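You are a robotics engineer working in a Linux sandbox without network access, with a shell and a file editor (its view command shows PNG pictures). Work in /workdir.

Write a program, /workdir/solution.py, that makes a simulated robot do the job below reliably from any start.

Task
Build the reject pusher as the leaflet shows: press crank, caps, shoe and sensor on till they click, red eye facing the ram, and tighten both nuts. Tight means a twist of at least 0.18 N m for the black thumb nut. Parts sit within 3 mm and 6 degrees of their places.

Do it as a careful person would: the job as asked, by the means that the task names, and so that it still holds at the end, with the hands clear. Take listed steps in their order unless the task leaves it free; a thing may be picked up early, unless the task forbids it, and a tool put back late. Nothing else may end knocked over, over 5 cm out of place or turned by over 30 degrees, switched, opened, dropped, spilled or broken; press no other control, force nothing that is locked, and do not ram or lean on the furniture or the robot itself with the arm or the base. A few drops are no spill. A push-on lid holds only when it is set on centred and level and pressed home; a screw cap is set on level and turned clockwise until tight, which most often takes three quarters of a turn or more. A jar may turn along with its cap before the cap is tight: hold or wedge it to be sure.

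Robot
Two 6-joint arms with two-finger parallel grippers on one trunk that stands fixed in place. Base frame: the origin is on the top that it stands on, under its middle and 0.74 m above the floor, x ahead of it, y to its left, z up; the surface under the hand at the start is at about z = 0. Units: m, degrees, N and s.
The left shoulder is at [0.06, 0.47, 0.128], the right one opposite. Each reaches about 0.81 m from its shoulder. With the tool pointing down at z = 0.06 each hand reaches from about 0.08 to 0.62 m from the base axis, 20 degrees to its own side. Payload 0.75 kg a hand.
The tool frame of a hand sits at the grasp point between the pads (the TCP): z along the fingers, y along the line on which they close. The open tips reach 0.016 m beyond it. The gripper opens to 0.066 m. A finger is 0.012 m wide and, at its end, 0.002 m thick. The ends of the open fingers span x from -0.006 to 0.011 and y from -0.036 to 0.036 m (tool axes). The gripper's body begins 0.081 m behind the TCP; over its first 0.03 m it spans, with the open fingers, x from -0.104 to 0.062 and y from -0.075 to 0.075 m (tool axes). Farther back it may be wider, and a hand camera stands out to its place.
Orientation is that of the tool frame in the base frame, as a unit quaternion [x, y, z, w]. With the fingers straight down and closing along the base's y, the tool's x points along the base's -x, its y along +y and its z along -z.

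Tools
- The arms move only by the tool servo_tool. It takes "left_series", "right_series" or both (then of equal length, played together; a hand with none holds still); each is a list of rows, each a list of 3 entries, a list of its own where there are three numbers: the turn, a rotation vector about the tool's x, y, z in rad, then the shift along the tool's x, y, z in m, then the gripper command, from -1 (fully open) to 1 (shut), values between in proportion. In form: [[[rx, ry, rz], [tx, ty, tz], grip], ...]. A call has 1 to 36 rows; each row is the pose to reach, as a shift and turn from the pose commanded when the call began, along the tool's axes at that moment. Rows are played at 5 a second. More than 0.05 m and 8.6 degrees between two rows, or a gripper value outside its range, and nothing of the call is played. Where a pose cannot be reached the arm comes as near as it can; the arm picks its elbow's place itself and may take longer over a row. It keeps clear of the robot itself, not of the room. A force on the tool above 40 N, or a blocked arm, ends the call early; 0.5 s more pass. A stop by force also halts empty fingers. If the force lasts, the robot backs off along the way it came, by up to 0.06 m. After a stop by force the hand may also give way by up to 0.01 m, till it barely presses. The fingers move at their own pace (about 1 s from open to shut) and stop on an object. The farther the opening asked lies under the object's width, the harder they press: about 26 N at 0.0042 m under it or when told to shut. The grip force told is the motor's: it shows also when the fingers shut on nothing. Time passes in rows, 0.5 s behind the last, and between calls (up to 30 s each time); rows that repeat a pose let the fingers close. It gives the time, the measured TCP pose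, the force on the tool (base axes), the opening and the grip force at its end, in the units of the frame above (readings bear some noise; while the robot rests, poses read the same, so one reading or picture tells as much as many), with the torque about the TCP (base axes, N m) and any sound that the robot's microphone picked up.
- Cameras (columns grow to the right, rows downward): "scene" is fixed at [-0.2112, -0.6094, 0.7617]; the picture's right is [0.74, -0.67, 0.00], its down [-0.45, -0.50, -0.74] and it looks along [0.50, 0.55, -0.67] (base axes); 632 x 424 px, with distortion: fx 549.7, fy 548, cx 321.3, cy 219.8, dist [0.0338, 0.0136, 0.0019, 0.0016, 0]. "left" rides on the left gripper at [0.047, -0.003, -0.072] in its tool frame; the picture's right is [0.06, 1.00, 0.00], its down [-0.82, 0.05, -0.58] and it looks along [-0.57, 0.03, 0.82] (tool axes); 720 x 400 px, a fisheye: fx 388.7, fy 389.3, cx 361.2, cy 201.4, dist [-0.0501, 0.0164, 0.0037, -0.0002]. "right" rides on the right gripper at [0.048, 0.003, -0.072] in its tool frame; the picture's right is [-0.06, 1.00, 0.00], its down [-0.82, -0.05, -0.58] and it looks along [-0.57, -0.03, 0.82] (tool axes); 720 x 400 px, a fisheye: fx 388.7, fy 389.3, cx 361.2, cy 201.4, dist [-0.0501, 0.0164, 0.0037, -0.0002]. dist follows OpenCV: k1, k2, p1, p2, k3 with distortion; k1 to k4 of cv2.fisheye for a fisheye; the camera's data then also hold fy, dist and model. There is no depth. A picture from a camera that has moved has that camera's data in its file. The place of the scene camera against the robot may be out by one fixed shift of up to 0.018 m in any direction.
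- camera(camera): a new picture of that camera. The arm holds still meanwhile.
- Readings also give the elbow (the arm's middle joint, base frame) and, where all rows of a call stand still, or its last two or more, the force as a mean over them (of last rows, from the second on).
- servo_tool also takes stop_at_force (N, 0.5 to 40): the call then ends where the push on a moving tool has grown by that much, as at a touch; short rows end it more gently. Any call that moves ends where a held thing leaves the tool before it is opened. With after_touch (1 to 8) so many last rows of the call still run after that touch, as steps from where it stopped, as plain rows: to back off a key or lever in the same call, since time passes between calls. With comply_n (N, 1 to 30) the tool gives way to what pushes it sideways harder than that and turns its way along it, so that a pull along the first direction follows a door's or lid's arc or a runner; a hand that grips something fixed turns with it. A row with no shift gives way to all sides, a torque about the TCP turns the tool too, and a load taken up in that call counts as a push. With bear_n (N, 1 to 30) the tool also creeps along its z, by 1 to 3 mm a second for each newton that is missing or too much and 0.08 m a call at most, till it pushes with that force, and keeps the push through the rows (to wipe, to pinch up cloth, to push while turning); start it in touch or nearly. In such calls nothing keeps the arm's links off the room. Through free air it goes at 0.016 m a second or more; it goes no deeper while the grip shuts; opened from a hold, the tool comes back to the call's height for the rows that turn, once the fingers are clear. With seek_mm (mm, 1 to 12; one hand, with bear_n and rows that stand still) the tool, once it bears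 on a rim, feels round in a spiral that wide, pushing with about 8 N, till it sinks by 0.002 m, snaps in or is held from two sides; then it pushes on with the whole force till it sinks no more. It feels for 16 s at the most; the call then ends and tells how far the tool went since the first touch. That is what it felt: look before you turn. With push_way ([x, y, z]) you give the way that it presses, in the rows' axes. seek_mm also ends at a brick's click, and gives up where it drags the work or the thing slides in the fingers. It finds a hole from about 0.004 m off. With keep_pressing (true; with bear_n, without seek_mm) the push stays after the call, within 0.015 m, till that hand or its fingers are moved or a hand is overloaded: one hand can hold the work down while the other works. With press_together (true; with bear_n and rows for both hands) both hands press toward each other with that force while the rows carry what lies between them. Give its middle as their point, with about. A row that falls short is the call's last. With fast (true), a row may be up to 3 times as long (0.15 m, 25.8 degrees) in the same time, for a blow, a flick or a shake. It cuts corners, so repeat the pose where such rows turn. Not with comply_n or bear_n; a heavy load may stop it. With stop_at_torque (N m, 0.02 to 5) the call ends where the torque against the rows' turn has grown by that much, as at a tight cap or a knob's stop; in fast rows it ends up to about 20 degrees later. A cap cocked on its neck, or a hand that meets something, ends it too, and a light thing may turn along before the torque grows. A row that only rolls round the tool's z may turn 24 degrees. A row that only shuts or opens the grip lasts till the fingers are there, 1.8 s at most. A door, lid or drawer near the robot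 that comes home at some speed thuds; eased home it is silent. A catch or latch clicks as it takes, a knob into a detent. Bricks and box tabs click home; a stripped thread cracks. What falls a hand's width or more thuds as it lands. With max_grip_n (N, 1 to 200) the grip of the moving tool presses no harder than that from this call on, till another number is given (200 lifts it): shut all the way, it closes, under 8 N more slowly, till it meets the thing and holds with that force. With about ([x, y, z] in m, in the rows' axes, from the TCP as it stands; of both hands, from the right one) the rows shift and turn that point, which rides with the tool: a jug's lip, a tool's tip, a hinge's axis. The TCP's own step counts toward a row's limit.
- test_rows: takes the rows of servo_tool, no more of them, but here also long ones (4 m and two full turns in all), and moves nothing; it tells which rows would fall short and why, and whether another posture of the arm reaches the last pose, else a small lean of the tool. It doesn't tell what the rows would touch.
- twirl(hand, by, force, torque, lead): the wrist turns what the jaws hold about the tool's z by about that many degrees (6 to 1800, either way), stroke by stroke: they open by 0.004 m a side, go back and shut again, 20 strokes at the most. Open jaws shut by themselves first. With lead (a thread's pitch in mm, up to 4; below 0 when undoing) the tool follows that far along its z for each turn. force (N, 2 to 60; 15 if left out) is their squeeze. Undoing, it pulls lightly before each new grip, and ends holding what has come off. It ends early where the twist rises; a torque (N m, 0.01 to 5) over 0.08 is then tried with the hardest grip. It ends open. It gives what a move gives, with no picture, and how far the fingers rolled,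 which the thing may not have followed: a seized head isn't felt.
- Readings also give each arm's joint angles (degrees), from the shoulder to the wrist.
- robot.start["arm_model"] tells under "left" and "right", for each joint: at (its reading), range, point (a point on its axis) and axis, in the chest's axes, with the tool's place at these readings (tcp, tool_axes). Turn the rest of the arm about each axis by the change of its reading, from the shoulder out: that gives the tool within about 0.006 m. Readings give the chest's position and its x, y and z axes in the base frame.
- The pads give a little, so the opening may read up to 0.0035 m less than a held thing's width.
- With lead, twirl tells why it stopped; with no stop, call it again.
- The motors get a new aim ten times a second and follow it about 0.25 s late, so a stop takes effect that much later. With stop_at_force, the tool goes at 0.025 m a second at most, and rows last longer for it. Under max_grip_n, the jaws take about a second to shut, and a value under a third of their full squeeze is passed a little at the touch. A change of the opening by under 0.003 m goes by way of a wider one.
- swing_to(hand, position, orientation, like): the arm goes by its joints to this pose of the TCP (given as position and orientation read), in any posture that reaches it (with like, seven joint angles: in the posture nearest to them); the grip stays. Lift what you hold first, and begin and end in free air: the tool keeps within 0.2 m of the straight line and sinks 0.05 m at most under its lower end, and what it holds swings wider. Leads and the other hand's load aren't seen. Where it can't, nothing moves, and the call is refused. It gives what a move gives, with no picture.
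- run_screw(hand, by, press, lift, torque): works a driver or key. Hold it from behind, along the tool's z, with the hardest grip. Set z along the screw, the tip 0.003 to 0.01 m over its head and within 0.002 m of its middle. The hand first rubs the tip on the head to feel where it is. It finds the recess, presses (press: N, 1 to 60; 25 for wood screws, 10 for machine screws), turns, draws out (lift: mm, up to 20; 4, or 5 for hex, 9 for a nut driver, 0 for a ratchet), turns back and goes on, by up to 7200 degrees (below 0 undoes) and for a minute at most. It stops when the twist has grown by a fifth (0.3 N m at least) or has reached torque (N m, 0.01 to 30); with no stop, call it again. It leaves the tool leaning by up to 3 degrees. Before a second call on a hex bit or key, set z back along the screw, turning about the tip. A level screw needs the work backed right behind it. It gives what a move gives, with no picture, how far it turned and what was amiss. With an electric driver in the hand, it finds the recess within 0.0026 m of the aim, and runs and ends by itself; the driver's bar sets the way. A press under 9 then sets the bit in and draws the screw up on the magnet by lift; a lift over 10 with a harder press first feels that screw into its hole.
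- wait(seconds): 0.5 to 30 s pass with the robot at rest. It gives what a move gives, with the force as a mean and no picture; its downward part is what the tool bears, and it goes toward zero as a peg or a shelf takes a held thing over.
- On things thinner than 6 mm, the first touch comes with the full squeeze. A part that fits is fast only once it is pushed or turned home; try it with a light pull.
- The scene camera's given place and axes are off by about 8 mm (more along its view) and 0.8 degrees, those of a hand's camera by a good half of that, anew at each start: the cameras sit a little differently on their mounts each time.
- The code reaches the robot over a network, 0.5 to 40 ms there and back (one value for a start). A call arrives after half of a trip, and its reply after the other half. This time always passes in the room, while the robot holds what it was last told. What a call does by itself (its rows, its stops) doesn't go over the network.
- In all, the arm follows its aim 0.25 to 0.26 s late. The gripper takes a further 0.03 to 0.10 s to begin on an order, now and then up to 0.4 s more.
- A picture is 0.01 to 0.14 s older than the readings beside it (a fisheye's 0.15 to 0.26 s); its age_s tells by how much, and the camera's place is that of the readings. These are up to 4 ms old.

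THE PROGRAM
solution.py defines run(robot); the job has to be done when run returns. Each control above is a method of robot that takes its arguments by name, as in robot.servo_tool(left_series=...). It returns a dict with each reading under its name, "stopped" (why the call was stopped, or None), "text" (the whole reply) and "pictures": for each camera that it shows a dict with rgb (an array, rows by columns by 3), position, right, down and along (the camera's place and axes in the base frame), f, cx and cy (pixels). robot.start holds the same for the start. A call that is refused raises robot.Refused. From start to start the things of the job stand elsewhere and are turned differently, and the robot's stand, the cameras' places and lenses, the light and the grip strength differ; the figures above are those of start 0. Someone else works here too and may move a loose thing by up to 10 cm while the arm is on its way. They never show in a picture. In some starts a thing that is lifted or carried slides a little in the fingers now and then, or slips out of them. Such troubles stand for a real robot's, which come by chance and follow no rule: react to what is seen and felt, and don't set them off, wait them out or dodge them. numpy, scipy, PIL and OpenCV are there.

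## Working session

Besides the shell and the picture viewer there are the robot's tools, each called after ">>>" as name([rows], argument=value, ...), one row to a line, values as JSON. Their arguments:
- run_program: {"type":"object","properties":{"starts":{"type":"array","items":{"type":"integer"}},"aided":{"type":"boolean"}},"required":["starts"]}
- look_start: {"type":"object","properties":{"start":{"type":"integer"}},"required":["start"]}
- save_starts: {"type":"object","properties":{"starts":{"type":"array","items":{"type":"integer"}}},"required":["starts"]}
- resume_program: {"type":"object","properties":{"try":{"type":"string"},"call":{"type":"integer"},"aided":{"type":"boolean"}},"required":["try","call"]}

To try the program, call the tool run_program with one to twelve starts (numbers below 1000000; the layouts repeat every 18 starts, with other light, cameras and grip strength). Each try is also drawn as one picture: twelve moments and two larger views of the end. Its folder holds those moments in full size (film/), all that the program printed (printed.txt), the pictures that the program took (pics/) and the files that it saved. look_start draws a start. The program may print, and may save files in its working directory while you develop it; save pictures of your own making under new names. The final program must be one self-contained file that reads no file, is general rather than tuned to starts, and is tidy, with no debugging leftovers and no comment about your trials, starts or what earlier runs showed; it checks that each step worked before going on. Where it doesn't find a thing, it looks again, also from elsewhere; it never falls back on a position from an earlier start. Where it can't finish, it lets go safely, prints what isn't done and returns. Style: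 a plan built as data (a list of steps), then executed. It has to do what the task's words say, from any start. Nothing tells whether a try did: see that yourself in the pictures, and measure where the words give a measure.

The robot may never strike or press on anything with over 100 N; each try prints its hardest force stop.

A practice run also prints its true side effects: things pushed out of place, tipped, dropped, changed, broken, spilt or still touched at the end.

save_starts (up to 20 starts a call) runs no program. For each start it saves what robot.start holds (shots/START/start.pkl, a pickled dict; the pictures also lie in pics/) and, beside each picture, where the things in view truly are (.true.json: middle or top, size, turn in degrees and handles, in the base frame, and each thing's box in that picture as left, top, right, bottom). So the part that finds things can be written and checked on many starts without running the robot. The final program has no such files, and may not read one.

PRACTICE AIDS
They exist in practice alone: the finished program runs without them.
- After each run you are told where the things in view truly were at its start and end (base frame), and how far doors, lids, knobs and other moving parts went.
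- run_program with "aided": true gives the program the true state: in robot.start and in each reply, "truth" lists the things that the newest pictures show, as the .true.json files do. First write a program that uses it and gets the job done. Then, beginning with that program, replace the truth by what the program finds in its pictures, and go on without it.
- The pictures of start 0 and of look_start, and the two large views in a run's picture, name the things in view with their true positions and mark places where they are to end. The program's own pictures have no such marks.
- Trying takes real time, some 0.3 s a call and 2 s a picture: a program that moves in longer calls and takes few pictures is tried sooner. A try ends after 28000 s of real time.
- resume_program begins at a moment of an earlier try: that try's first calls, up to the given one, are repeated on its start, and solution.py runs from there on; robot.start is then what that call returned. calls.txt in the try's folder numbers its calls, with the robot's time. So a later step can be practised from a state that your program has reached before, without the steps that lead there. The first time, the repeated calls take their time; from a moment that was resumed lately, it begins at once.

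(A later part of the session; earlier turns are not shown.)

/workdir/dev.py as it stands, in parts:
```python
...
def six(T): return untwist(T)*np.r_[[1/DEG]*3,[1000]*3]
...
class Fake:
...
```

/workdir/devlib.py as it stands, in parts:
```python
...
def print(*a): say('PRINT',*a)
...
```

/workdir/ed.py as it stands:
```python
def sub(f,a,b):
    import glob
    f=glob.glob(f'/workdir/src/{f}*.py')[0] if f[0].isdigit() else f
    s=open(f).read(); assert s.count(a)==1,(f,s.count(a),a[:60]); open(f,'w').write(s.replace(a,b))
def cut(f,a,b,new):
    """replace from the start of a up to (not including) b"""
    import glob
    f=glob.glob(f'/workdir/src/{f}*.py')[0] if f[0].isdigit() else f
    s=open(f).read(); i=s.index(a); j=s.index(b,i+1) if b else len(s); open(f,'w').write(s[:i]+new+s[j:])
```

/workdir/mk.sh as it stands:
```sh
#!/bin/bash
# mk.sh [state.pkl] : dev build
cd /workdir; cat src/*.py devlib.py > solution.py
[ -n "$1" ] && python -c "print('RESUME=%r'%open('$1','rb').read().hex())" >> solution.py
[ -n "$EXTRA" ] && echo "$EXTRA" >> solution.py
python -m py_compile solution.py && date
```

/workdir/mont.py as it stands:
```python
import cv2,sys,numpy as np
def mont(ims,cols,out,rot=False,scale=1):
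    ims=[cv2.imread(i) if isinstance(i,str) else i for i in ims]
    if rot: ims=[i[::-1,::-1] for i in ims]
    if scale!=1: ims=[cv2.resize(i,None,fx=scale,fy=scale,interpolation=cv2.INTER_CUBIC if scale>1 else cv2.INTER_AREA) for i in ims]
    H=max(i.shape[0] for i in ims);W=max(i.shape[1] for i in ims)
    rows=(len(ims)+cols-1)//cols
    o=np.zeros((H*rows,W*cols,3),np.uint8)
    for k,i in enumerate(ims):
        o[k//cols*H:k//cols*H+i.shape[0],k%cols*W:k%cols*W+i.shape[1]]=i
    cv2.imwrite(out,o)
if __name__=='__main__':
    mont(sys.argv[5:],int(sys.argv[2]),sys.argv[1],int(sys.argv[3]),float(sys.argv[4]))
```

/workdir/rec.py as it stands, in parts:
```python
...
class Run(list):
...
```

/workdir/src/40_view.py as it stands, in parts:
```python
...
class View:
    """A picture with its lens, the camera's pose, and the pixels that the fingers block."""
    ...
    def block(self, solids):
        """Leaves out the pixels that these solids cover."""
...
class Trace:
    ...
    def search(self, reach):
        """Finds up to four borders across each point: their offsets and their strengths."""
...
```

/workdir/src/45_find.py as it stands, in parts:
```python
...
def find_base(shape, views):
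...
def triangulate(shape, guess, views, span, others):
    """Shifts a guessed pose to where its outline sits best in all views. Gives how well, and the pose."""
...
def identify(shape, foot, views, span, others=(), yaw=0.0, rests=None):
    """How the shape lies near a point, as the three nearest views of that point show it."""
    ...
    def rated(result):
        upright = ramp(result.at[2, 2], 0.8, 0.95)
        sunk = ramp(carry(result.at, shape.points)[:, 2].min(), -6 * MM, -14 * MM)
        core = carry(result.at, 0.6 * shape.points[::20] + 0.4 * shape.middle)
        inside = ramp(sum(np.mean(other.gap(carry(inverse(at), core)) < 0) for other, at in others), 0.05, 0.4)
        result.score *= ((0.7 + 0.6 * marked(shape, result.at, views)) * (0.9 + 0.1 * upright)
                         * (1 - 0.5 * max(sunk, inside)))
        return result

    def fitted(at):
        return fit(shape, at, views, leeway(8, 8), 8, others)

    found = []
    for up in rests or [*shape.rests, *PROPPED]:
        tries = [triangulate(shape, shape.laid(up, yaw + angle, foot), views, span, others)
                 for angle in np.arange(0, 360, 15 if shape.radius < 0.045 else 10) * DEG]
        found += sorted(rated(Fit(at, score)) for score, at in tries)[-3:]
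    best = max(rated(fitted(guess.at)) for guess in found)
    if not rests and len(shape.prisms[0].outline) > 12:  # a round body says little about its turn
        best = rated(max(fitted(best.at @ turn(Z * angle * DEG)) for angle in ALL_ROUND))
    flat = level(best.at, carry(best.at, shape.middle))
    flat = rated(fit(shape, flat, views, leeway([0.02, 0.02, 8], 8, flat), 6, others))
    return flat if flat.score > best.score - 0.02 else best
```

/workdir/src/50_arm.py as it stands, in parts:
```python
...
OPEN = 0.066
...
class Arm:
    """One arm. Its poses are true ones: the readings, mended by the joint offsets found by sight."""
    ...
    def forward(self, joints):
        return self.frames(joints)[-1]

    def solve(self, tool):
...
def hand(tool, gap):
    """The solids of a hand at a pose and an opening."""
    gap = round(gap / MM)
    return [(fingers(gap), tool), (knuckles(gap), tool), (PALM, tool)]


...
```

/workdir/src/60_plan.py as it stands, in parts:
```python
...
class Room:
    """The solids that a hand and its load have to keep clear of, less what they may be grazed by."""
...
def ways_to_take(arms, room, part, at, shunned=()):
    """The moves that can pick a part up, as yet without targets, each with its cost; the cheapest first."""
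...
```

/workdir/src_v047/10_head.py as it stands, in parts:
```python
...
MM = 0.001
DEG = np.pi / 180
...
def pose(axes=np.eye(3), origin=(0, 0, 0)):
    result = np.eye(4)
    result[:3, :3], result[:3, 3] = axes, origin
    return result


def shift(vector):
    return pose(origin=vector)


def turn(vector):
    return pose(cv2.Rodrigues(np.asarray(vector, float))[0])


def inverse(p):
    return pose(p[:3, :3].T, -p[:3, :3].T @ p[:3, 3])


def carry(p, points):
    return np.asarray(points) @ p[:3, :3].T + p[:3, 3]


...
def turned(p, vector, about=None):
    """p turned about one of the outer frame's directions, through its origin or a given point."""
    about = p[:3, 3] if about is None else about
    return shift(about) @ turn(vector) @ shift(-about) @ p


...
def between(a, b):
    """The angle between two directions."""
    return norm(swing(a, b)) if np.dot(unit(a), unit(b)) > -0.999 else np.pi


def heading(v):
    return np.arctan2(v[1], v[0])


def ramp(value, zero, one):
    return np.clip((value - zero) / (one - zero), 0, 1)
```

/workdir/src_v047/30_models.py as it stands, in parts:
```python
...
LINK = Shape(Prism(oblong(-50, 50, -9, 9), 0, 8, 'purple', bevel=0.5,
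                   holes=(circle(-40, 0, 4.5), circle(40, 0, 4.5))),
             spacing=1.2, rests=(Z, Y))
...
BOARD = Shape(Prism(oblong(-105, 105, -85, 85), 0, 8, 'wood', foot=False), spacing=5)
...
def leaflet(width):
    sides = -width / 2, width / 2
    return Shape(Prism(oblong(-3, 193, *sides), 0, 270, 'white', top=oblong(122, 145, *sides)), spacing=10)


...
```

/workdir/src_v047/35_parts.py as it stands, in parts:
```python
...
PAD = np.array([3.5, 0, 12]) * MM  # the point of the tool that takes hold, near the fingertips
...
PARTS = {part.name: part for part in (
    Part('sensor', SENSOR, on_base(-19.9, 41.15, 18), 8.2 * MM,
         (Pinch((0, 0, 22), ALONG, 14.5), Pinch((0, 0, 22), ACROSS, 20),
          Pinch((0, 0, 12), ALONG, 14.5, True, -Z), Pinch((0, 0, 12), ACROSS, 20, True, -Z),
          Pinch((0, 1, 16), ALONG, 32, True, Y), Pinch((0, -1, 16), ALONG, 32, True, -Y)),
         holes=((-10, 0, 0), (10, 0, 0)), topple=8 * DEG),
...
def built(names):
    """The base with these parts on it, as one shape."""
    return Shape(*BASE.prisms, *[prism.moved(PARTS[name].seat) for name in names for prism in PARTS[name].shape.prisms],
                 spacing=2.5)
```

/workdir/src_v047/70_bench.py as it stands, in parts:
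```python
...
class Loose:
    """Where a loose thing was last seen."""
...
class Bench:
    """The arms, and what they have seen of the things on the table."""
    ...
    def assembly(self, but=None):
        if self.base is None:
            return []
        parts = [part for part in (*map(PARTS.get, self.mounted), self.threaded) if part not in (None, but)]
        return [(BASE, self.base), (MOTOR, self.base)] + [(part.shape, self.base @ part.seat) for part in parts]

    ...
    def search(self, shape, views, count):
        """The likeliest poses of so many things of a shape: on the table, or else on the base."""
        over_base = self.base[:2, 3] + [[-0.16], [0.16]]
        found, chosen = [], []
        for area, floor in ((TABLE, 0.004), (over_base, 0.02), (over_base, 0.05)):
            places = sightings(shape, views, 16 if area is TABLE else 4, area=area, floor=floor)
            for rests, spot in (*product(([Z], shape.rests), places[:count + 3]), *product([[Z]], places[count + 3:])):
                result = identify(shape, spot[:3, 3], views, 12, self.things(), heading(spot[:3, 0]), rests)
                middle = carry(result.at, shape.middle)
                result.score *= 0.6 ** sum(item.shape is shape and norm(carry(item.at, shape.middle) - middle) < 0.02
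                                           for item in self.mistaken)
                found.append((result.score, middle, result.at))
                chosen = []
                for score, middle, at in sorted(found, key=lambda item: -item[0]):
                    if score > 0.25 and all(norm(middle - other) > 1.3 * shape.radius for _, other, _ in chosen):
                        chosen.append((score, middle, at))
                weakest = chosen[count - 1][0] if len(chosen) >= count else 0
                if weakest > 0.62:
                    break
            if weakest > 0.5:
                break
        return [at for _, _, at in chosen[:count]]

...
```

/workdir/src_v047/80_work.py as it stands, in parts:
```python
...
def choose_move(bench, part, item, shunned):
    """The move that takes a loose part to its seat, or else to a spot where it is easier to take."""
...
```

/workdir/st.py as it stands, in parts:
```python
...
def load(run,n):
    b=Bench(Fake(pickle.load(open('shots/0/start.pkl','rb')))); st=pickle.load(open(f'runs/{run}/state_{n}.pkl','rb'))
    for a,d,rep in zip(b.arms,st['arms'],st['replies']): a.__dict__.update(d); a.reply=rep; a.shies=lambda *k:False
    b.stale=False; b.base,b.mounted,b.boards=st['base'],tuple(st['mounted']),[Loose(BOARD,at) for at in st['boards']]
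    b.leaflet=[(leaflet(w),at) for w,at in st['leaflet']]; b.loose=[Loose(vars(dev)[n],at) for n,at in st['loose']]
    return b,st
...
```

```bash
cd /workdir && cat runs/047_start174/pics/1431_left.json; cat > wedge.py <<'E'
from rec import *
import dev
R=Run('048_start174'); st=pickle.load(open(R.dir+'/state_70.pkl','rb'))
b=Bench(Fake(pickle.load(open('shots/0/start.pkl','rb'))))
for a,d in zip(b.arms,st['arms']): a.__dict__.update(d)
b.base=st['base']; b.leaflet=[(leaflet(w),at) for w,at in st['leaflet']]; b.mounted=tuple(PARTS)[:6]
def pl(p): return pose(np.c_[p['right'],p['down'],p['along']],p['position'])
given=[inverse(a.forward(r['joints']))@pl(r['pic']) for a,r in zip(b.arms,(R[0],R[12]))]
def views(lo,hi):
    out=[]
    for f in sorted(glob.glob('runs/047_start174/pics/1???_*.png')):
        if lo<=int(f.split('/')[-1][:4])<=hi:
            k=int('right' in f); a=b.arms[k]; p=json.load(open(f[:-3]+'json')); p={**R[12*k]['pic'],**p}
            P=pl(p); u,_,vt=np.linalg.svd(P[:3,:3]); P[:3,:3]=u@vt
            tool=a.forward(a.solve(P@inverse(given[k]))+a.offsets)
            v=View({**p,'rgb':cv2.imread(f)[:,:,::-1]},tool@a.mount,a.gains); v.block(hand(tool,OPEN)[:2]); out.append(v)
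    return out
def tell(sh,f): return f'{f.score:.2f} {carry(f.at,sh.middle)*1000} up {f.at[2,:3]} yaw {heading(f.at[:3,0])/DEG:.0f}'
E
cat > t.py <<'E'
from wedge import *
S=views(1350,1416); b.base=find_base(built(b.mounted),S[:24]); print(len(S),six(b.base))
V=views(1431,1435); foot=np.array([.215,.054,.03])
t0=time.time(); f=identify(LINK,foot,V,30,b.assembly(),1.0); print(tell(LINK,f),time.time()-t0)
for tilt in (30,45,60):
  for az in range(0,360,45):
    t0=time.time(); f=identify(LINK,foot,V,30,b.assembly(),1.0,[carry(turn(Z*az*DEG)@turn(Y*tilt*DEG),Z)]); print(tilt,az,tell(LINK,f),round(time.time()-t0,1))
_id=dev.identify
def ident(shape,foot,*a):
    f=_id(shape,foot,*a); print(foot*1000,len(a[-1]),tell(shape,f)); return f
dev.identify=ident
for view in S: view.block(b.stand + b.leaflet + b.assembly()[2:])
b.search(LINK,S,1)
E
python3 t.py
```

```text
{"position": [0.197, -0.0348, 0.1707], "right": [-0.9835, 0.1806, 0.0056], "down": [0.1184, 0.6203, 0.7753], "along": [0.1365, 0.7632, -0.6316], "f": 388.7, "cx": 361.2, "cy": 201.4, "fy": 389.3, "dist": [-0.0501, 0.0164, 0.0037, -0.0002], "model": "fisheye", "age_s": 0.227}32 [  0.     0.    28.36 231.74  33.01   0.  ]
0.24 [216.28  52.78  39.28] up [0.27 0.2  0.94] yaw -115 2.761382818222046
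30 0 0.17 [218.06  55.41  46.86] up [0.51 0.25 0.82] yaw -113 1.1
30 45 0.73 [216.26  53.02  40.09] up [0.35 0.65 0.67] yaw -117 1.2
30 90 0.18 [211.19  44.94  39.52] up [-0.2   0.34  0.92] yaw 61 0.9
30 135 0.36 [215.99  53.04  38.  ] up [-0.35  0.01  0.94] yaw 63 1.6
30 180 0.16 [218.08  55.42  46.89] up [-0.51 -0.26  0.82] yaw 67 0.9
30 225 0.73 [216.26  53.02  40.09] up [-0.35 -0.65  0.67] yaw 63 0.6
30 270 0.17 [210.63  43.06  41.92] up [ 0.22 -0.33  0.92] yaw -119 0.5
30 315 0.36 [215.98  53.    38.  ] up [ 0.35 -0.01  0.94] yaw -117 0.5
45 0 0.12 [221.13  51.28  59.95] up [0.69 0.22 0.69] yaw -103 0.5
45 45 0.31 [218.47  54.04  44.51] up [0.45 0.59 0.67] yaw -115 0.5
45 90 0.28 [213.33  53.43  31.49] up [0.16 0.67 0.72] yaw -122 0.5
45 135 0.16 [218.11  54.95  51.54] up [-0.41  0.7   0.58] yaw 64 0.5
45 180 0.12 [221.11  51.27  59.98] up [-0.69 -0.22  0.69] yaw 77 0.5
45 225 0.31 [218.48  54.04  44.51] up [-0.45 -0.59  0.67] yaw 65 0.5
45 270 0.28 [213.18  53.48  31.05] up [-0.15 -0.67  0.73] yaw 58 0.5
45 315 0.16 [218.12  54.92  51.52] up [ 0.41 -0.71  0.58] yaw -116 0.5
60 0 0.11 [223.21  45.15  69.05] up [0.88 0.04 0.48] yaw -79 0.5
60 45 0.14 [209.41  57.85  57.32] up [0.61 0.61 0.51] yaw -128 0.5
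60 90 0.22 [209.71  54.84  27.25] up [0.05 0.71 0.7 ] yaw -127 0.5
60 135 0.12 [222.6   53.04  59.85] up [-0.65  0.59  0.48] yaw 74 0.7
60 180 0.10 [223.1   45.12  68.97] up [-0.87 -0.04  0.48] yaw 101 0.6
60 225 0.14 [209.43  57.71  57.26] up [-0.61 -0.61  0.51] yaw 52 0.5
60 270 0.18 [217.81  51.68  32.42] up [-0.1  -0.79  0.61] yaw 68 0.5
60 315 0.12 [222.58  53.01  59.85] up [ 0.65 -0.59  0.48] yaw -106 0.5
[215.   47.5   4. ] 1 0.16 [216.47  46.75  23.95] up [ 0. -0.  1.] yaw -113
[157.5  37.5   4. ] 1 0.07 [154.08  44.31   2.42] up [0. 0. 1.] yaw -165
[240.   97.5   4. ] 1 0.08 [231.14  87.88   7.62] up [-0.12  0.04  0.99] yaw -146
[192.5  -5.    4. ] 1 0.00 [188.49  -1.46   6.2 ] up [0. 0. 1.] yaw -72
[215.   47.5   4. ] 2 0.12 [217.95  40.54  26.95] up [-0.  1.  0.] yaw 67
[157.5  37.5   4. ] 2 0.08 [163.55  37.61   6.64] up [-0.  1. -0.] yaw 44
[240.   97.5   4. ] 2 0.14 [239.47  90.25  22.58] up [ 0.17  0.98 -0.09] yaw -112
[192.5  -5.    4. ] 2 0.07 [198.94 -13.06   7.92] up [-0.    0.98 -0.2 ] yaw 65
[107.5  12.5   4. ] 1 0.02 [110.33  14.3    4.23] up [-0. -0.  1.] yaw 61
[270.  45.   4.] 1 0.00 [270.  45.   8.] up [ 0. -0.  1.] yaw -77
[150. -40.   4.] 1 0.03 [151.18 -33.86  10.13] up [0.07 0.02 1.  ] yaw -25
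[185.   97.5   4. ] 1 0.05 [193.71  90.95  19.24] up [-0.  0.  1.] yaw 177
[292.5 117.5   4. ] 1 0.05 [293.89 114.03  -2.86] up [ 0. -0.  1.] yaw -19
[ 92.5 -42.5   4. ] 1 0.04 [103.54 -44.27  15.03] up [-0.  0.  1.] yaw -96
[247.5 -10.    4. ] 1 0.05 [243.98 -12.61   6.97] up [-0. -0.  1.] yaw -169
[237.5 152.5   4. ] 1 0.01 [245.85 150.5   14.25] up [-0.  0.  1.] yaw -92
[115.  75.   4.] 1 0.01 [113.35  77.47   5.31] up [ 0. -0.  1.] yaw -98
[ 70.  382.5   4. ] 1 0.00 [ 70.  382.5   8. ] up [0. 0. 1.] yaw 0
[-22.5 415.    4. ] 1 0.03 [-26.01 417.31  -7.03] up [-0.  0.  1.] yaw 135
[345.  95.   4.] 1 0.00 [345.  95.   8.] up [0. 0. 1.] yaw 0
[219.24  55.51  20.  ] 1 0.34 [217.54  52.59  29.36] up [ 0.15 -0.13  0.98] yaw -116
[194.24   5.51  20.  ] 1 0.04 [190.8   -2.79  19.63] up [0. 0. 1.] yaw -65
[251.74 100.51  20.  ] 1 0.15 [239.45 103.38  27.86] up [-0.  0.  1.] yaw 66
[136.74  18.01  20.  ] 1 0.07 [138.36  20.32  16.61] up [ 0. -0.  1.] yaw -141
[219.24  55.51  20.  ] 2 0.34 [217.54  52.59  29.36] up [ 0.15 -0.13  0.98] yaw -116
[194.24   5.51  20.  ] 2 0.14 [173.54  16.53  32.11] up [-0.  1. -0.] yaw 46
[251.74 100.51  20.  ] 2 0.17 [239.15  91.94  22.24] up [-0.27  0.96  0.02] yaw 69
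[136.74  18.01  20.  ] 2 0.09 [138.96  26.7   20.98] up [-0.  1. -0.] yaw 28
[224.24  43.01  50.  ] 1 0.29 [223.71  39.89  48.72] up [ 0. -0.  1.] yaw -150
[189.24   0.51  50.  ] 1 0.00 [189.24   0.51  54.  ] up [0. 0. 1.] yaw 0
[239.24  98.01  50.  ] 1 0.07 [235.75 100.23  44.76] up [-0.  0.  1.] yaw -113
[169.24  53.01  50.  ] 1 0.07 [168.1   48.06  44.14] up [ 0. -0.  1.] yaw -26
[224.24  43.01  50.  ] 2 0.29 [223.71  39.89  48.72] up [ 0. -0.  1.] yaw -150
[189.24   0.51  50.  ] 2 0.00 [189.24   0.51  54.  ] up [0. 0. 1.] yaw 0
[239.24  98.01  50.  ] 2 0.07 [235.75 100.23  44.76] up [-0.  0.  1.] yaw -113
[169.24  53.01  50.  ] 2 0.08 [172.84  52.11  52.39] up [ 0.12  0.99 -0.07] yaw -52
```

```bash
cd /workdir && python3 - <<'E'
from ed import *
sub('45','''    found = []
    for up in rests or''','''    def tipped(result):
        """The best of a fit and those that begin with it tipped about one of its axes."""
        guesses = [turned(result.at, axis * sign * angle * DEG, carry(result.at, shape.middle))
                   for axis, sign, angle in product(result.at[:3, :3].T, (-1, 1), (10, 25, 45))]
        return max(result, *[rated(fitted(triangulate(shape, at, views, span, others)[1])) for at in guesses])

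    found = []
    for up in rests or''')
sub('45','''    if not rests and len(shape.prisms[0].outline) > 12:''','''    if not rests and 0.1 < best.score < 0.55 and (askew := tipped(tipped(tipped(best)))).score > 0.55:
        best = askew  # what has fallen may lie at any angle
    if not rests and len(shape.prisms[0].outline) > 12:''')
sub('70',"if score > 0.25 and all(","if score > 0.15 and all(")
E
cat > t.py <<'E'
from wedge import *
S=views(1350,1416); b.base=find_base(built(b.mounted),S[:24])
for lo,hi in ((1431,1435),(1775,1779),(1410,1414),(1403,1407)):
  for foot,yaw in (([.2175,.0526,.018],-116),([.2237,.04,.045],-150)):
    V=views(lo,hi); t0=time.time(); f=identify(LINK,np.array(foot),V,30,b.assembly(),yaw*DEG); print(lo,tell(LINK,f),round(time.time()-t0,1))
    if lo==1431: F=f
def teleport(self,path,free=True): self.joints=np.array(path[-1])-self.offsets
Arm.follow=teleport; Arm.shies=lambda *a:False
b.boards=[Loose(BOARD,at) for at in st['boards']]; it=Loose(LINK,F.at); b.loose=[it]
for a in b.arms: a.joints=a.solve(a.home)
for c,m in ways_to_take(b.arms,b.room(it),PARTS['link'],it.at)[:8]: print(round(c,1),m.arm.side,carry(m.grip.at,PAD)*1000,m.grip.width,m.opening,round(between((it.at@m.grip.at)[:3,2],-Z)/DEG))
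m=choose_move(b,PARTS['link'],it,()); print(m.arm.side,carry(m.grip.at,PAD)*1000,m.grip.width,m.opening,m.seat is None,m.target[:3,3])
# the bridge beside the board's corner
R2=Run('033_start84'); s2=pickle.load(open(R2.dir+'/state_401.pkl','rb')); at=R2[67]['fits'][0][1]
for dx in (0,1,2):
  room=Room(b.stand+[(BOARD,shift(dx*MM*X)@x) for x in s2['boards']])
  print([(round(m.opening*1000),round(c,1)) for c,m in ways_to_take(b.arms,room,PARTS['bridge'],at) if not m.grip.spare and (at@m.grip.at)[0,2]<-.4])
E
python3 t.py
```

```text
1431 0.73 [216.26  53.02  40.09] up [0.35 0.65 0.67] yaw -117 5.3
1431 0.73 [216.26  53.02  40.08] up [0.35 0.65 0.67] yaw -117 5.4
1775 0.62 [215.9   55.    40.01] up [-0.35  0.62 -0.71] yaw 62 4.2
1775 0.61 [215.98  55.03  40.02] up [-0.35 -0.63  0.69] yaw 62 6.8
1410 0.69 [216.79  53.61  39.81] up [0.35 0.66 0.66] yaw -117 7.3
1410 0.69 [216.79  53.61  39.81] up [-0.35 -0.66  0.66] yaw 63 7.9
1403 0.61 [215.73  53.49  40.18] up [0.35 0.66 0.66] yaw -117 7.2
1403 0.61 [215.73  53.49  40.17] up [0.35 0.66 0.66] yaw -117 8.1
5.1 left [-41.35   0.     7.41] 0.018000000000000002 0.026000000000000002 42
5.1 left [-40.75  -0.     7.17] 0.018000000000000002 0.026000000000000002 41
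5.2 left [-41.35  -0.     7.41] 0.018000000000000002 0.026000000000000002 42
left [-41.35   0.     7.41] 0.018000000000000002 0.026000000000000002 True [0.41 0.25 0.  ]
[(38, np.float64(3.2)), (38, np.float64(3.5)), (38, np.float64(3.9))]
[(42, np.float64(2.9)), (38, np.float64(3.5)), (42, np.float64(3.6))]
[(38, np.float64(2.7)), (42, np.float64(2.9)), (42, np.float64(3.2)), (42, np.float64(3.6))]
```

```bash
cd /workdir && python3 - <<'E'
from ed import *
sub('45','''        guesses = [turned(result.at, axis * sign * angle * DEG, carry(result.at, shape.middle))
                   for axis, sign, angle in product(result.at[:3, :3].T, (-1, 1), (10, 25, 45))]
''','''        guesses = [turned(result.at, axis * angle * DEG, carry(result.at, shape.middle))
                   for axis, angle in product(result.at[:3, :3].T, (-45, -25, -10, 10, 25, 45, 180))]
''')
sub('45',"upright = ramp(result.at[2, 2], 0.8, 0.95)","upright = np.interp(result.at[2, 2], (-1, 0.8, 0.95), (0, 0.1, 1))")
E
python3 t.py | head -8; sed -n '1282,1294p' runs/047_start174/calls.txt
python3 - <<'E'
import pickle
st=pickle.load(open('/workdir/runs/048_start174/state_70.pkl','rb'))
st['mounted']=('sensor','crank','ram','bridge','first nut','second nut'); st['name']='link'; st['loose']=[]
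pickle.dump(st,open('/workdir/st174.pkl','wb'))
E
EXTRA='
def _fresh(r,b,robot):
    for a in b.arms:
        a.note(robot.start); a.reset(a.home); a.set_fingers(OPEN)
    b.stale=True
hook(Bench,"__init__",_fresh)
' ./mk.sh st174.pkl
```

```text
1431 0.74 [216.26  53.02  40.09] up [0.35 0.65 0.67] yaw -117 5.2
1431 0.74 [216.26  53.02  40.09] up [-0.35 -0.65  0.67] yaw 63 5.5
1775 0.63 [215.9   55.    40.02] up [-0.35 -0.62  0.71] yaw 62 3.8
1775 0.61 [215.98  55.03  40.02] up [-0.35 -0.63  0.69] yaw 62 5.9
1410 0.70 [216.79  53.61  39.81] up [0.35 0.66 0.66] yaw -117 5.2
1410 0.70 [216.79  53.61  39.81] up [-0.35 -0.66  0.66] yaw 63 5.7
1403 0.62 [215.73  53.49  40.18] up [0.35 0.66 0.66] yaw -117 4.8
1403 0.62 [215.73  53.49  40.17] up [0.35 0.66 0.66] yaw -117 5.0
1282 1343.9 s servo_tool
1283 1345.2 s servo_tool
1284 1346.9 s servo_tool
1285 1346.9 s camera
1286 1351.8 s servo_tool
1287 1352.7 s servo_tool
1288 1354.4 s servo_tool
1289 1358.4 s servo_tool
1290 1359.1 s swing_to
1291 1361.3 s servo_tool
1292 1362.0 s swing_to
1293 1362.9 s servo_tool
1294 1365.7 s servo_tool
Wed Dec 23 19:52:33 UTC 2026
```

>>> resume_program(try="047_start174", call=1289)

```text
start 174: the program ran to its end; ended at 1921 s after 417 calls; force stops 0; side effects: none; picture: runs/049_start174/film.png
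truly, at the start (base frame, m): pusher base with its motor middle [0.224, 0.031, 0.034], turned 28.0 degrees; green ram middle [0.326, 0.489, 0.018], turned 5.0 degrees; purple link middle [0.303, 0.266, 0.019], turned -90.0 degrees; white bridge middle [0.17, -0.375, 0.005], turned -88.0 degrees; pink crank disc middle [0.172, 0.311, 0.021], turned 83.0 degrees; yellow pin cap middle [0.174, -0.119, 0.007], turned 68.0 degrees; yellow pin cap middle [0.192, -0.316, 0.015], turned -55.0 degrees; black thumb nut middle [0.242, -0.236, 0.016], turned -63.0 degrees; black thumb nut middle [0.134, -0.285, 0.008], turned 79.0 degrees; pink pusher shoe middle [0.345, -0.181, 0.018], turned 172.0 degrees; blue sensor middle [0.393, 0.367, 0.016], turned 88.0 degrees; left parts board of the reject pusher middle [0.263, 0.314, 0.008], turned -90.0 degrees; right parts board of the reject pusher middle [0.263, -0.246, 0.004], turned -90.0 degrees; leaflet middle [0.547, 0.104, 0.133], turned -105.0 degrees
truly, at the end (base frame, m): pusher base with its motor middle [0.23, 0.032, 0.034], turned 29.0 degrees; green ram middle [0.28, 0.06, 0.046], turned 29.0 degrees; purple link middle [0.193, 0.023, 0.052], turned 16.0 degrees; white bridge middle [0.284, 0.063, 0.053], turned -151.0 degrees; pink crank disc middle [0.164, -0.004, 0.05], turned 28.0 degrees; yellow pin cap middle [0.155, 0.012, 0.063], turned 27.0 degrees; yellow pin cap middle [0.232, 0.034, 0.063], turned 13.0 degrees; black thumb nut middle [0.269, 0.089, 0.066], turned -85.0 degrees; black thumb nut middle [0.299, 0.035, 0.066], turned 32.0 degrees; pink pusher shoe middle [0.334, 0.09, 0.058], turned 29.0 degrees; blue sensor middle [0.192, 0.059, 0.034], turned 29.0 degrees; left parts board of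 the reject pusher middle [0.263, 0.314, 0.008], turned -90.0 degrees; right parts board of the reject pusher middle [0.263, -0.246, 0.004], turned -90.0 degrees; leaflet middle [0.547, 0.104, 0.133], turned -105.0 degrees
```

```bash
cd /workdir && cat src/*.py > solution.py && python3 tidy.py; grep -v "refit BASE" runs/049_start174/log.txt | cut -c1-220 | head -50
```

```text
lines 1969 long [] trailing []
unused top [] dupes []
undefined []
suspicious [(1940, "print(f'{name}: {setback}')"), (1959, "print(f'standing clear: {setback}')"), (1968, "print('Not done:', ', '.join(name for _, name in steps))")]
[4|1363s|p-1] STEP link cpu 1 rss 96 20:10:15
[70|1503s|p31] stock LINK[221  52  51] CAP[ 177 -119    6] CAP[ 194 -315   15] SHOE[ 349 -181   19] 2 boards; base [ 28.4 232.5  33.5]
[88|1560s|p36]   identify LINK 0.75 marks 0.50 tilt 49 yaw -117 [216.5  53.7  40.1] foot 14.3 3
[88|1560s|p36]  pick left w18 open26 lean30 cost1.0 q [-84.9  18.3 115.6  55.   53.2 155.1] -> [410. 250.   0.] [-27.2  16.6 116.7 -39.5  26.8  67.5]
[90|1573s|p37]     refit LINK 0.90 n108 [ 0.   0.1  0.1 -0.5  0.5 -0.2]
[93|1576s|p38]     refit LINK 0.87 n111 [-0.  -0.  -0.  -0.2  0.   0.1]
[97|1582s|p38]   ~ heard: pop
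[98|1582s|p39]     refit LINK 0.61 n94 [ 0.1  0.2 -0.  -0.1 -0.2  0.2]
[98|1582s|p39]   held [ 0.1 -0.2 -0.  -0.2  0.2 -0.1] gap 0.0173 33.3
[101|1594s|p39]   lower from [ 1.3  1.6 11.4]
[106|1601s|p39]   lowered; left [ 1.  -0.1  4.4] F [-1.1, 2.5, 11.0]
[115|1622s|p42]   identify LINK 0.83 marks 0.50 tilt 0 yaw 118 [410.7 250.7   4.5] foot 0.5 3
[115|1622s|p42]  pick left w18 open38 lean0 cost0.8 q [-32.3  21.7 101.7  -0.   56.6  30.1] -> seat [-72.6  26.2  84.    0.2  70.  -88.3]
[117|1631s|p43]     refit LINK 0.69 n180 [-0.   0.  -0.1 -0.5  0.   0. ]
[120|1634s|p44]     refit LINK 0.69 n182 [ 0.   0.  -0.  -0.2  0.3  0. ]
[124|1638s|p45]     refit LINK 0.69 n155 [-0.   0.2 -0.1 -0.6 -0.1  1. ]
[124|1638s|p45]   held [-0.  -0.1  0.1 -0.   0.1 -1. ] gap 0.0168 32.4
[126|1643s|p46]     refit LINK 0.72 n155 [ 0.  -0.1  0.   0.2  0.   0.3]
[130|1647s|p47]     refit LINK 0.74 n155 [ 0.  -0.1 -0.   0.1  0.   0.2]
[133|1651s|p47]   lower from [-0.2 -0.4 21.4]
[140|1661s|p47]   lowered; left [0.3 0.1 1.8] F [2.2, -3.8, 12.3]
[147|1677s|p49]   SEAT link score 0.78 n541 [-0.2  0.1  0.2  0.4  0.1  0.4] clicked False
[147|1677s|p49] STEP crank cap cpu 54 rss 216 20:14:15
[154|1699s|p52]   identify CAP 0.83 marks 0.50 tilt 0 yaw 9 [ 177.3 -118.4    6.5] foot 0.1 3
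[154|1699s|p52]  pick right w18 open38 lean0 cost0.0 q [ 71.5  15.1 112.3   0.   52.6   2.2] -> seat [78.2 30.8 74.4 -0.2 74.7 49.8]
[156|1717s|p53]     refit CAP 0.76 n89 [ 0.   0.   0.  -0.5 -0.1 -0. ]
[159|1720s|p54]     refit CAP 0.70 n91 [ 0.   0.   0.   0.2  0.1 -0. ]
[163|1724s|p55]     refit CAP 0.75 n49 [-0.   0.  -0.   0.4  0.5  0.3]
[163|1724s|p55]   held [-0.   0.1  0.  -1.1 -0.1 -0.1] gap 0.017 33.1
[165|1728s|p56]     refit CAP 0.49 n49 [ 0.  -0.  -0.   0.   0.1  0. ]
[168|1731s|p57]     refit CAP 0.51 n48 [ 0.   0.   0.  -0.1  0.  -0. ]
[169|1732s|p57]   lower from [ 0.   0.2 13.4]
[174|1740s|p57]   ~ heard: snap
[174|1740s|p57]   lowered; left [0.4 0.2 1.5] F [1.2, 3.6, 9.5]
[181|1753s|p59]   SEAT crank cap score 0.69 n187 [ 1.   0.6 -0.1  0.1  0.1 -0.3] clicked True
[181|1753s|p59] STEP ram cap cpu 68 rss 216 20:15:18
[191|1773s|p62]   identify CAP 0.79 marks 0.50 tilt 3 yaw 36 [ 194.5 -315.    14.7] foot 7.8 3
[341|1773s|p62]  pick right w18 open38 lean0 cost0.0 q [ 47.  -11.7 145.1   2.7  48.5  -5.5] -> seat [ 71.3  40.2  57.9  -0.5  81.9 -47. ]
[344|1788s|p63]     refit CAP 0.78 n89 [ 0.  -0.  -0.1 -0.1 -0.  -0. ]
[347|1791s|p64]     refit CAP 0.70 n91 [ 0.   0.  -0.   0.3  0.1  0. ]
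[351|1796s|p65]     refit CAP 0.73 n43 [-0.   0.  -0.   0.1 -0.2 -0.1]
[351|1796s|p65]   held [ 0.   0.2 -0.   0.1 -0.2  0.7] gap 0.0165 33.0
[354|1800s|p66]     refit CAP 0.76 n43 [ 0.  -0.   0.  -0.  -0.1 -0.1]
[361|1808s|p67]     refit CAP 0.78 n43 [-0. -0.  0.  0.  0.  0.]
[365|1813s|p67]   lower from [ 0.1 -0.2 13.1]
[369|1819s|p67]   ~ heard: snap
[369|1819s|p67]   lowered; left [0.4 0.5 1.1] F [3.6, 10.0, 11.6]
[376|1832s|p69]   SEAT ram cap score 0.72 n186 [ 0.8  0.3 -0.   0.6  0.2 -0.2] clicked True
[376|1832s|p69] STEP shoe cpu 78 rss 216 20:16:33
[382|1846s|p72]   identify SHOE 0.79 marks 0.50 tilt 0 yaw 171 [ 348.3 -180.7   18.7] foot 8.7 3
```

```bash
cd /workdir; grep -l "pop" runs/*/log.txt; for f in $(grep -l "heard:.*pop" runs/*/log.txt); do echo == $f; grep -B2 -A3 "heard:.*pop" $f | cut -c1-170 | head -14; done; cat runs/*/log.txt | grep -o "heard: [a-z, ]*" | sort | uniq -c | sort -rn | head -20
```

```text
runs/017_start11/log.txt
runs/020_start1/log.txt
runs/022_start0/log.txt
runs/024_start1/log.txt
runs/024_start16/log.txt
runs/024_start7/log.txt
runs/024_start8/log.txt
runs/025_start36/log.txt
runs/031_start69/log.txt
runs/049_start174/log.txt
== runs/017_start11/log.txt
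[99|229s|p39]   ~ heard: snap
[99|229s|p39]   lowered; left [-0.  -0.2  2.6] F [-1.2, -0.8, 10.0]
[100|230s|p39]   ~ heard: pop
[105|236s|p40]     refit BASE 0.66 n636 [-0.2  0.  -0.  -0.2 -0.4 -0. ]
[105|236s|p40]     is_seated SENSOR 0.84 n96 [ 0.1 -0.   0.  -0.1 -0.2 -0. ]
[105|236s|p40] STEP crank cpu 74
== runs/020_start1/log.txt
[558|984s|p119]   lower from [ 0.2 -0.5  9. ]
[561|989s|p119]   ~ heard: snap
[562|990s|p119]   ~ heard: pop
[562|990s|p119]   lowered; left [ 0.1 -0.2  3.5] F [7.5, 24.5, 2.2]
[563|992s|p119]   push 12 z 75.4 [2.9, 9.0, 5.8]
[564|993s|p119]   ~ heard: snap
== runs/022_start0/log.txt
[1342|2043s|p248] PRINT ram cap: the right arm fell short
[1342|2043s|p248] free_hands
[1344|2046s|p248]   ~ heard: pop
[1350|2058s|p248]   lower from [ 1.1  1.2 10.3]
[1355|2066s|p248]   lowered; left [ 1.4 -0.1  2.8] F [1.1, 1.2, 16.4]
[1364|2084s|p251]   identify CAP 0.73 marks 0.50 tilt 0 yaw 23 [ 386.6 -425.4    5.7] foot -0.7 3
== runs/024_start1/log.txt
[108|232s|p40]   ~ heard: snap
[108|232s|p40]   lowered; left [-0.2 -0.4  2. ] F [5.3, -9.4, 13.2]
[109|234s|p40]   ~ heard: pop
[116|248s|p42]     refit BASE 0.55 n796 [ 0.2  0.2 -0.  -0.6  0.4 -0. ]
[116|248s|p42]     refit BASE 0.53 n464 [-0.3 -0.   0.   1.1 -0.5 -0.7]
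[116|248s|p42]   SEAT sensor score 0.66 n285 [ 0.9  0.1  0.1 -0.5  0.1  0.9] clicked False
--
[134|290s|p47]     refit SENSOR 0.72 n118 [ 0.  -0.   0.1 -0.1  0.1  0. ]
[136|293s|p47]   ~ heard: snap
[137|294s|p47]   ~ heard: pop
[138|294s|p48]     refit SENSOR 0.74 n87 [ 0.2 -0.2 -0.  -1.5  0.2  0.6]
[138|294s|p48]   held [ 0.2  0.1  0.  -1.4 -0.1 -0.5] gap 0.0129 33.0
[140|296s|p49]     refit SENSOR 0.79 n87 [ 0.1 -0.  -0.  -0.2  0.  -0.2]
== runs/024_start16/log.txt
[1051|1355s|p149]   ~ heard: snap
[1051|1355s|p149]   push 12 z 74.8 [2.8, 6.2, 18.7]
[1052|1357s|p149]   ~ heard: pop
[1053|1358s|p149]   ~ heard: snap
[1059|1369s|p151]     refit BASE 0.60 n1128 [-0.1  0.2 -0.1 -0.1 -0.  -0.3]
[1059|1369s|p151]     refit BASE 0.60 n959 [ 0.  -0.1  0.1  0.3  0.   0.2]
== runs/024_start7/log.txt
[647|1075s|p130]   ~ heard: snap
[647|1075s|p130]   lowered; left [-0.1  1.   3.7] F [5.7, 13.5, 12.3]
[648|1077s|p130]   ~ heard: pop
[655|1095s|p132]     refit BASE 0.76 n248 [ 0.2 -0.  -0.1 -0.2  0.2  0.6]
[655|1095s|p132]     refit BASE 0.63 n733 [ 0.1  0.4  0.3 -0.3  0.3 -0.6]
[655|1095s|p132]   SEAT crank cap score 0.72 n187 [-0.6  0.7 -0.  -0.5  0.6  1.3] clicked False
== runs/024_start8/log.txt
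[716|1250s|p157]   ~ heard: snap
[716|1250s|p157]   lowered; left [ 0.8 -1.   0.6] F [0.6, -0.2, 8.3]
[717|1251s|p157]   ~ heard: pop
[724|1267s|p159]     refit BASE 0.70 n233 [ 0.3 -0.1 -0.1  0.5  0.4  0.6]
[724|1267s|p159]     refit BASE 0.66 n438 [ 0.5  0.4 -0.  -0.8  0.6 -1.5]
[724|1267s|p159]   SEAT crank cap score 0.65 n187 [-0.8  0.5  0.  -0.1  0.3  0.8] clicked False
== runs/025_start36/log.txt
[736|1168s|p141] PRINT ram cap: the right arm fell short
[736|1168s|p141] free_hands
[738|1171s|p141]   ~ heard: pop
[745|1189s|p141]   lower from [ 0.7  0.5 10.5]
[750|1196s|p141]   lowered; left [ 0.6 -0.2  3. ] F [-0.8, 0.7, 12.1]
[759|1217s|p144]   identify CAP 0.75 marks 0.50 tilt 0 yaw 14 [ 385.6 -425.2    5.6] foot -0.8 3
== runs/031_start69/log.txt
[153|230s|p39]   ~ heard: snap
[153|230s|p39]   lowered; left [-0.4 -0.5  0.9] F [2.2, -6.9, 7.9]
[155|234s|p39]   ~ heard: pop
[160|246s|p41]     refit BASE 0.62 n436 [-0.2  0.2  0.   0.1 -0.4 -0.9]
[160|246s|p41]     refit BASE 0.66 n373 [-0.2 -0.2  0.1 -0.3 -0.3  0.5]
[160|246s|p41]   SEAT sensor score 0.82 n280 [ 0.3 -0.   0.8  0.1  0.   0.2] clicked False
--
[177|282s|p46]     refit SENSOR 0.82 n95 [ 0.  -0.  -0.1  0.3  0.   0. ]
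[179|286s|p46]   ~ heard: snap
[180|287s|p46]   ~ heard: pop
[181|287s|p47]     refit SENSOR 0.75 n80 [-0.   0.1 -0.   0.7  0.2  0.4]
[181|287s|p47]   held [ 0.   0.   0.  -0.1  0.2  0.5] gap 0.0129 32.9
[183|289s|p48]     refit SENSOR 0.83 n80 [-0.2  0.1  0.  -0.1 -0.1  0.2]
== runs/049_start174/log.txt
[90|1573s|p37]     refit LINK 0.90 n108 [ 0.   0.1  0.1 -0.5  0.5 -0.2]
[93|1576s|p38]     refit LINK 0.87 n111 [-0.  -0.  -0.  -0.2  0.   0.1]
[97|1582s|p38]   ~ heard: pop
[98|1582s|p39]     refit LINK 0.61 n94 [ 0.1  0.2 -0.  -0.1 -0.2  0.2]
[98|1582s|p39]   held [ 0.1 -0.2 -0.  -0.2  0.2 -0.1] gap 0.0173 33.3
[101|1594s|p39]   lower from [ 1.3  1.6 11.4]
    408 heard: snap
     13 heard: thud
     12 heard: pop
```

```bash
cd /workdir && cat > t.py <<'E'
from rec import *
R=Run('049_start174')
mont([cv2.resize(R.view(i).rgb[::-1,::-1,::-1],None,fx=1,fy=1) for i in (38,39,48,49)],2,'v/a.png')
E
python3 t.py
```

```text
(no output)
```

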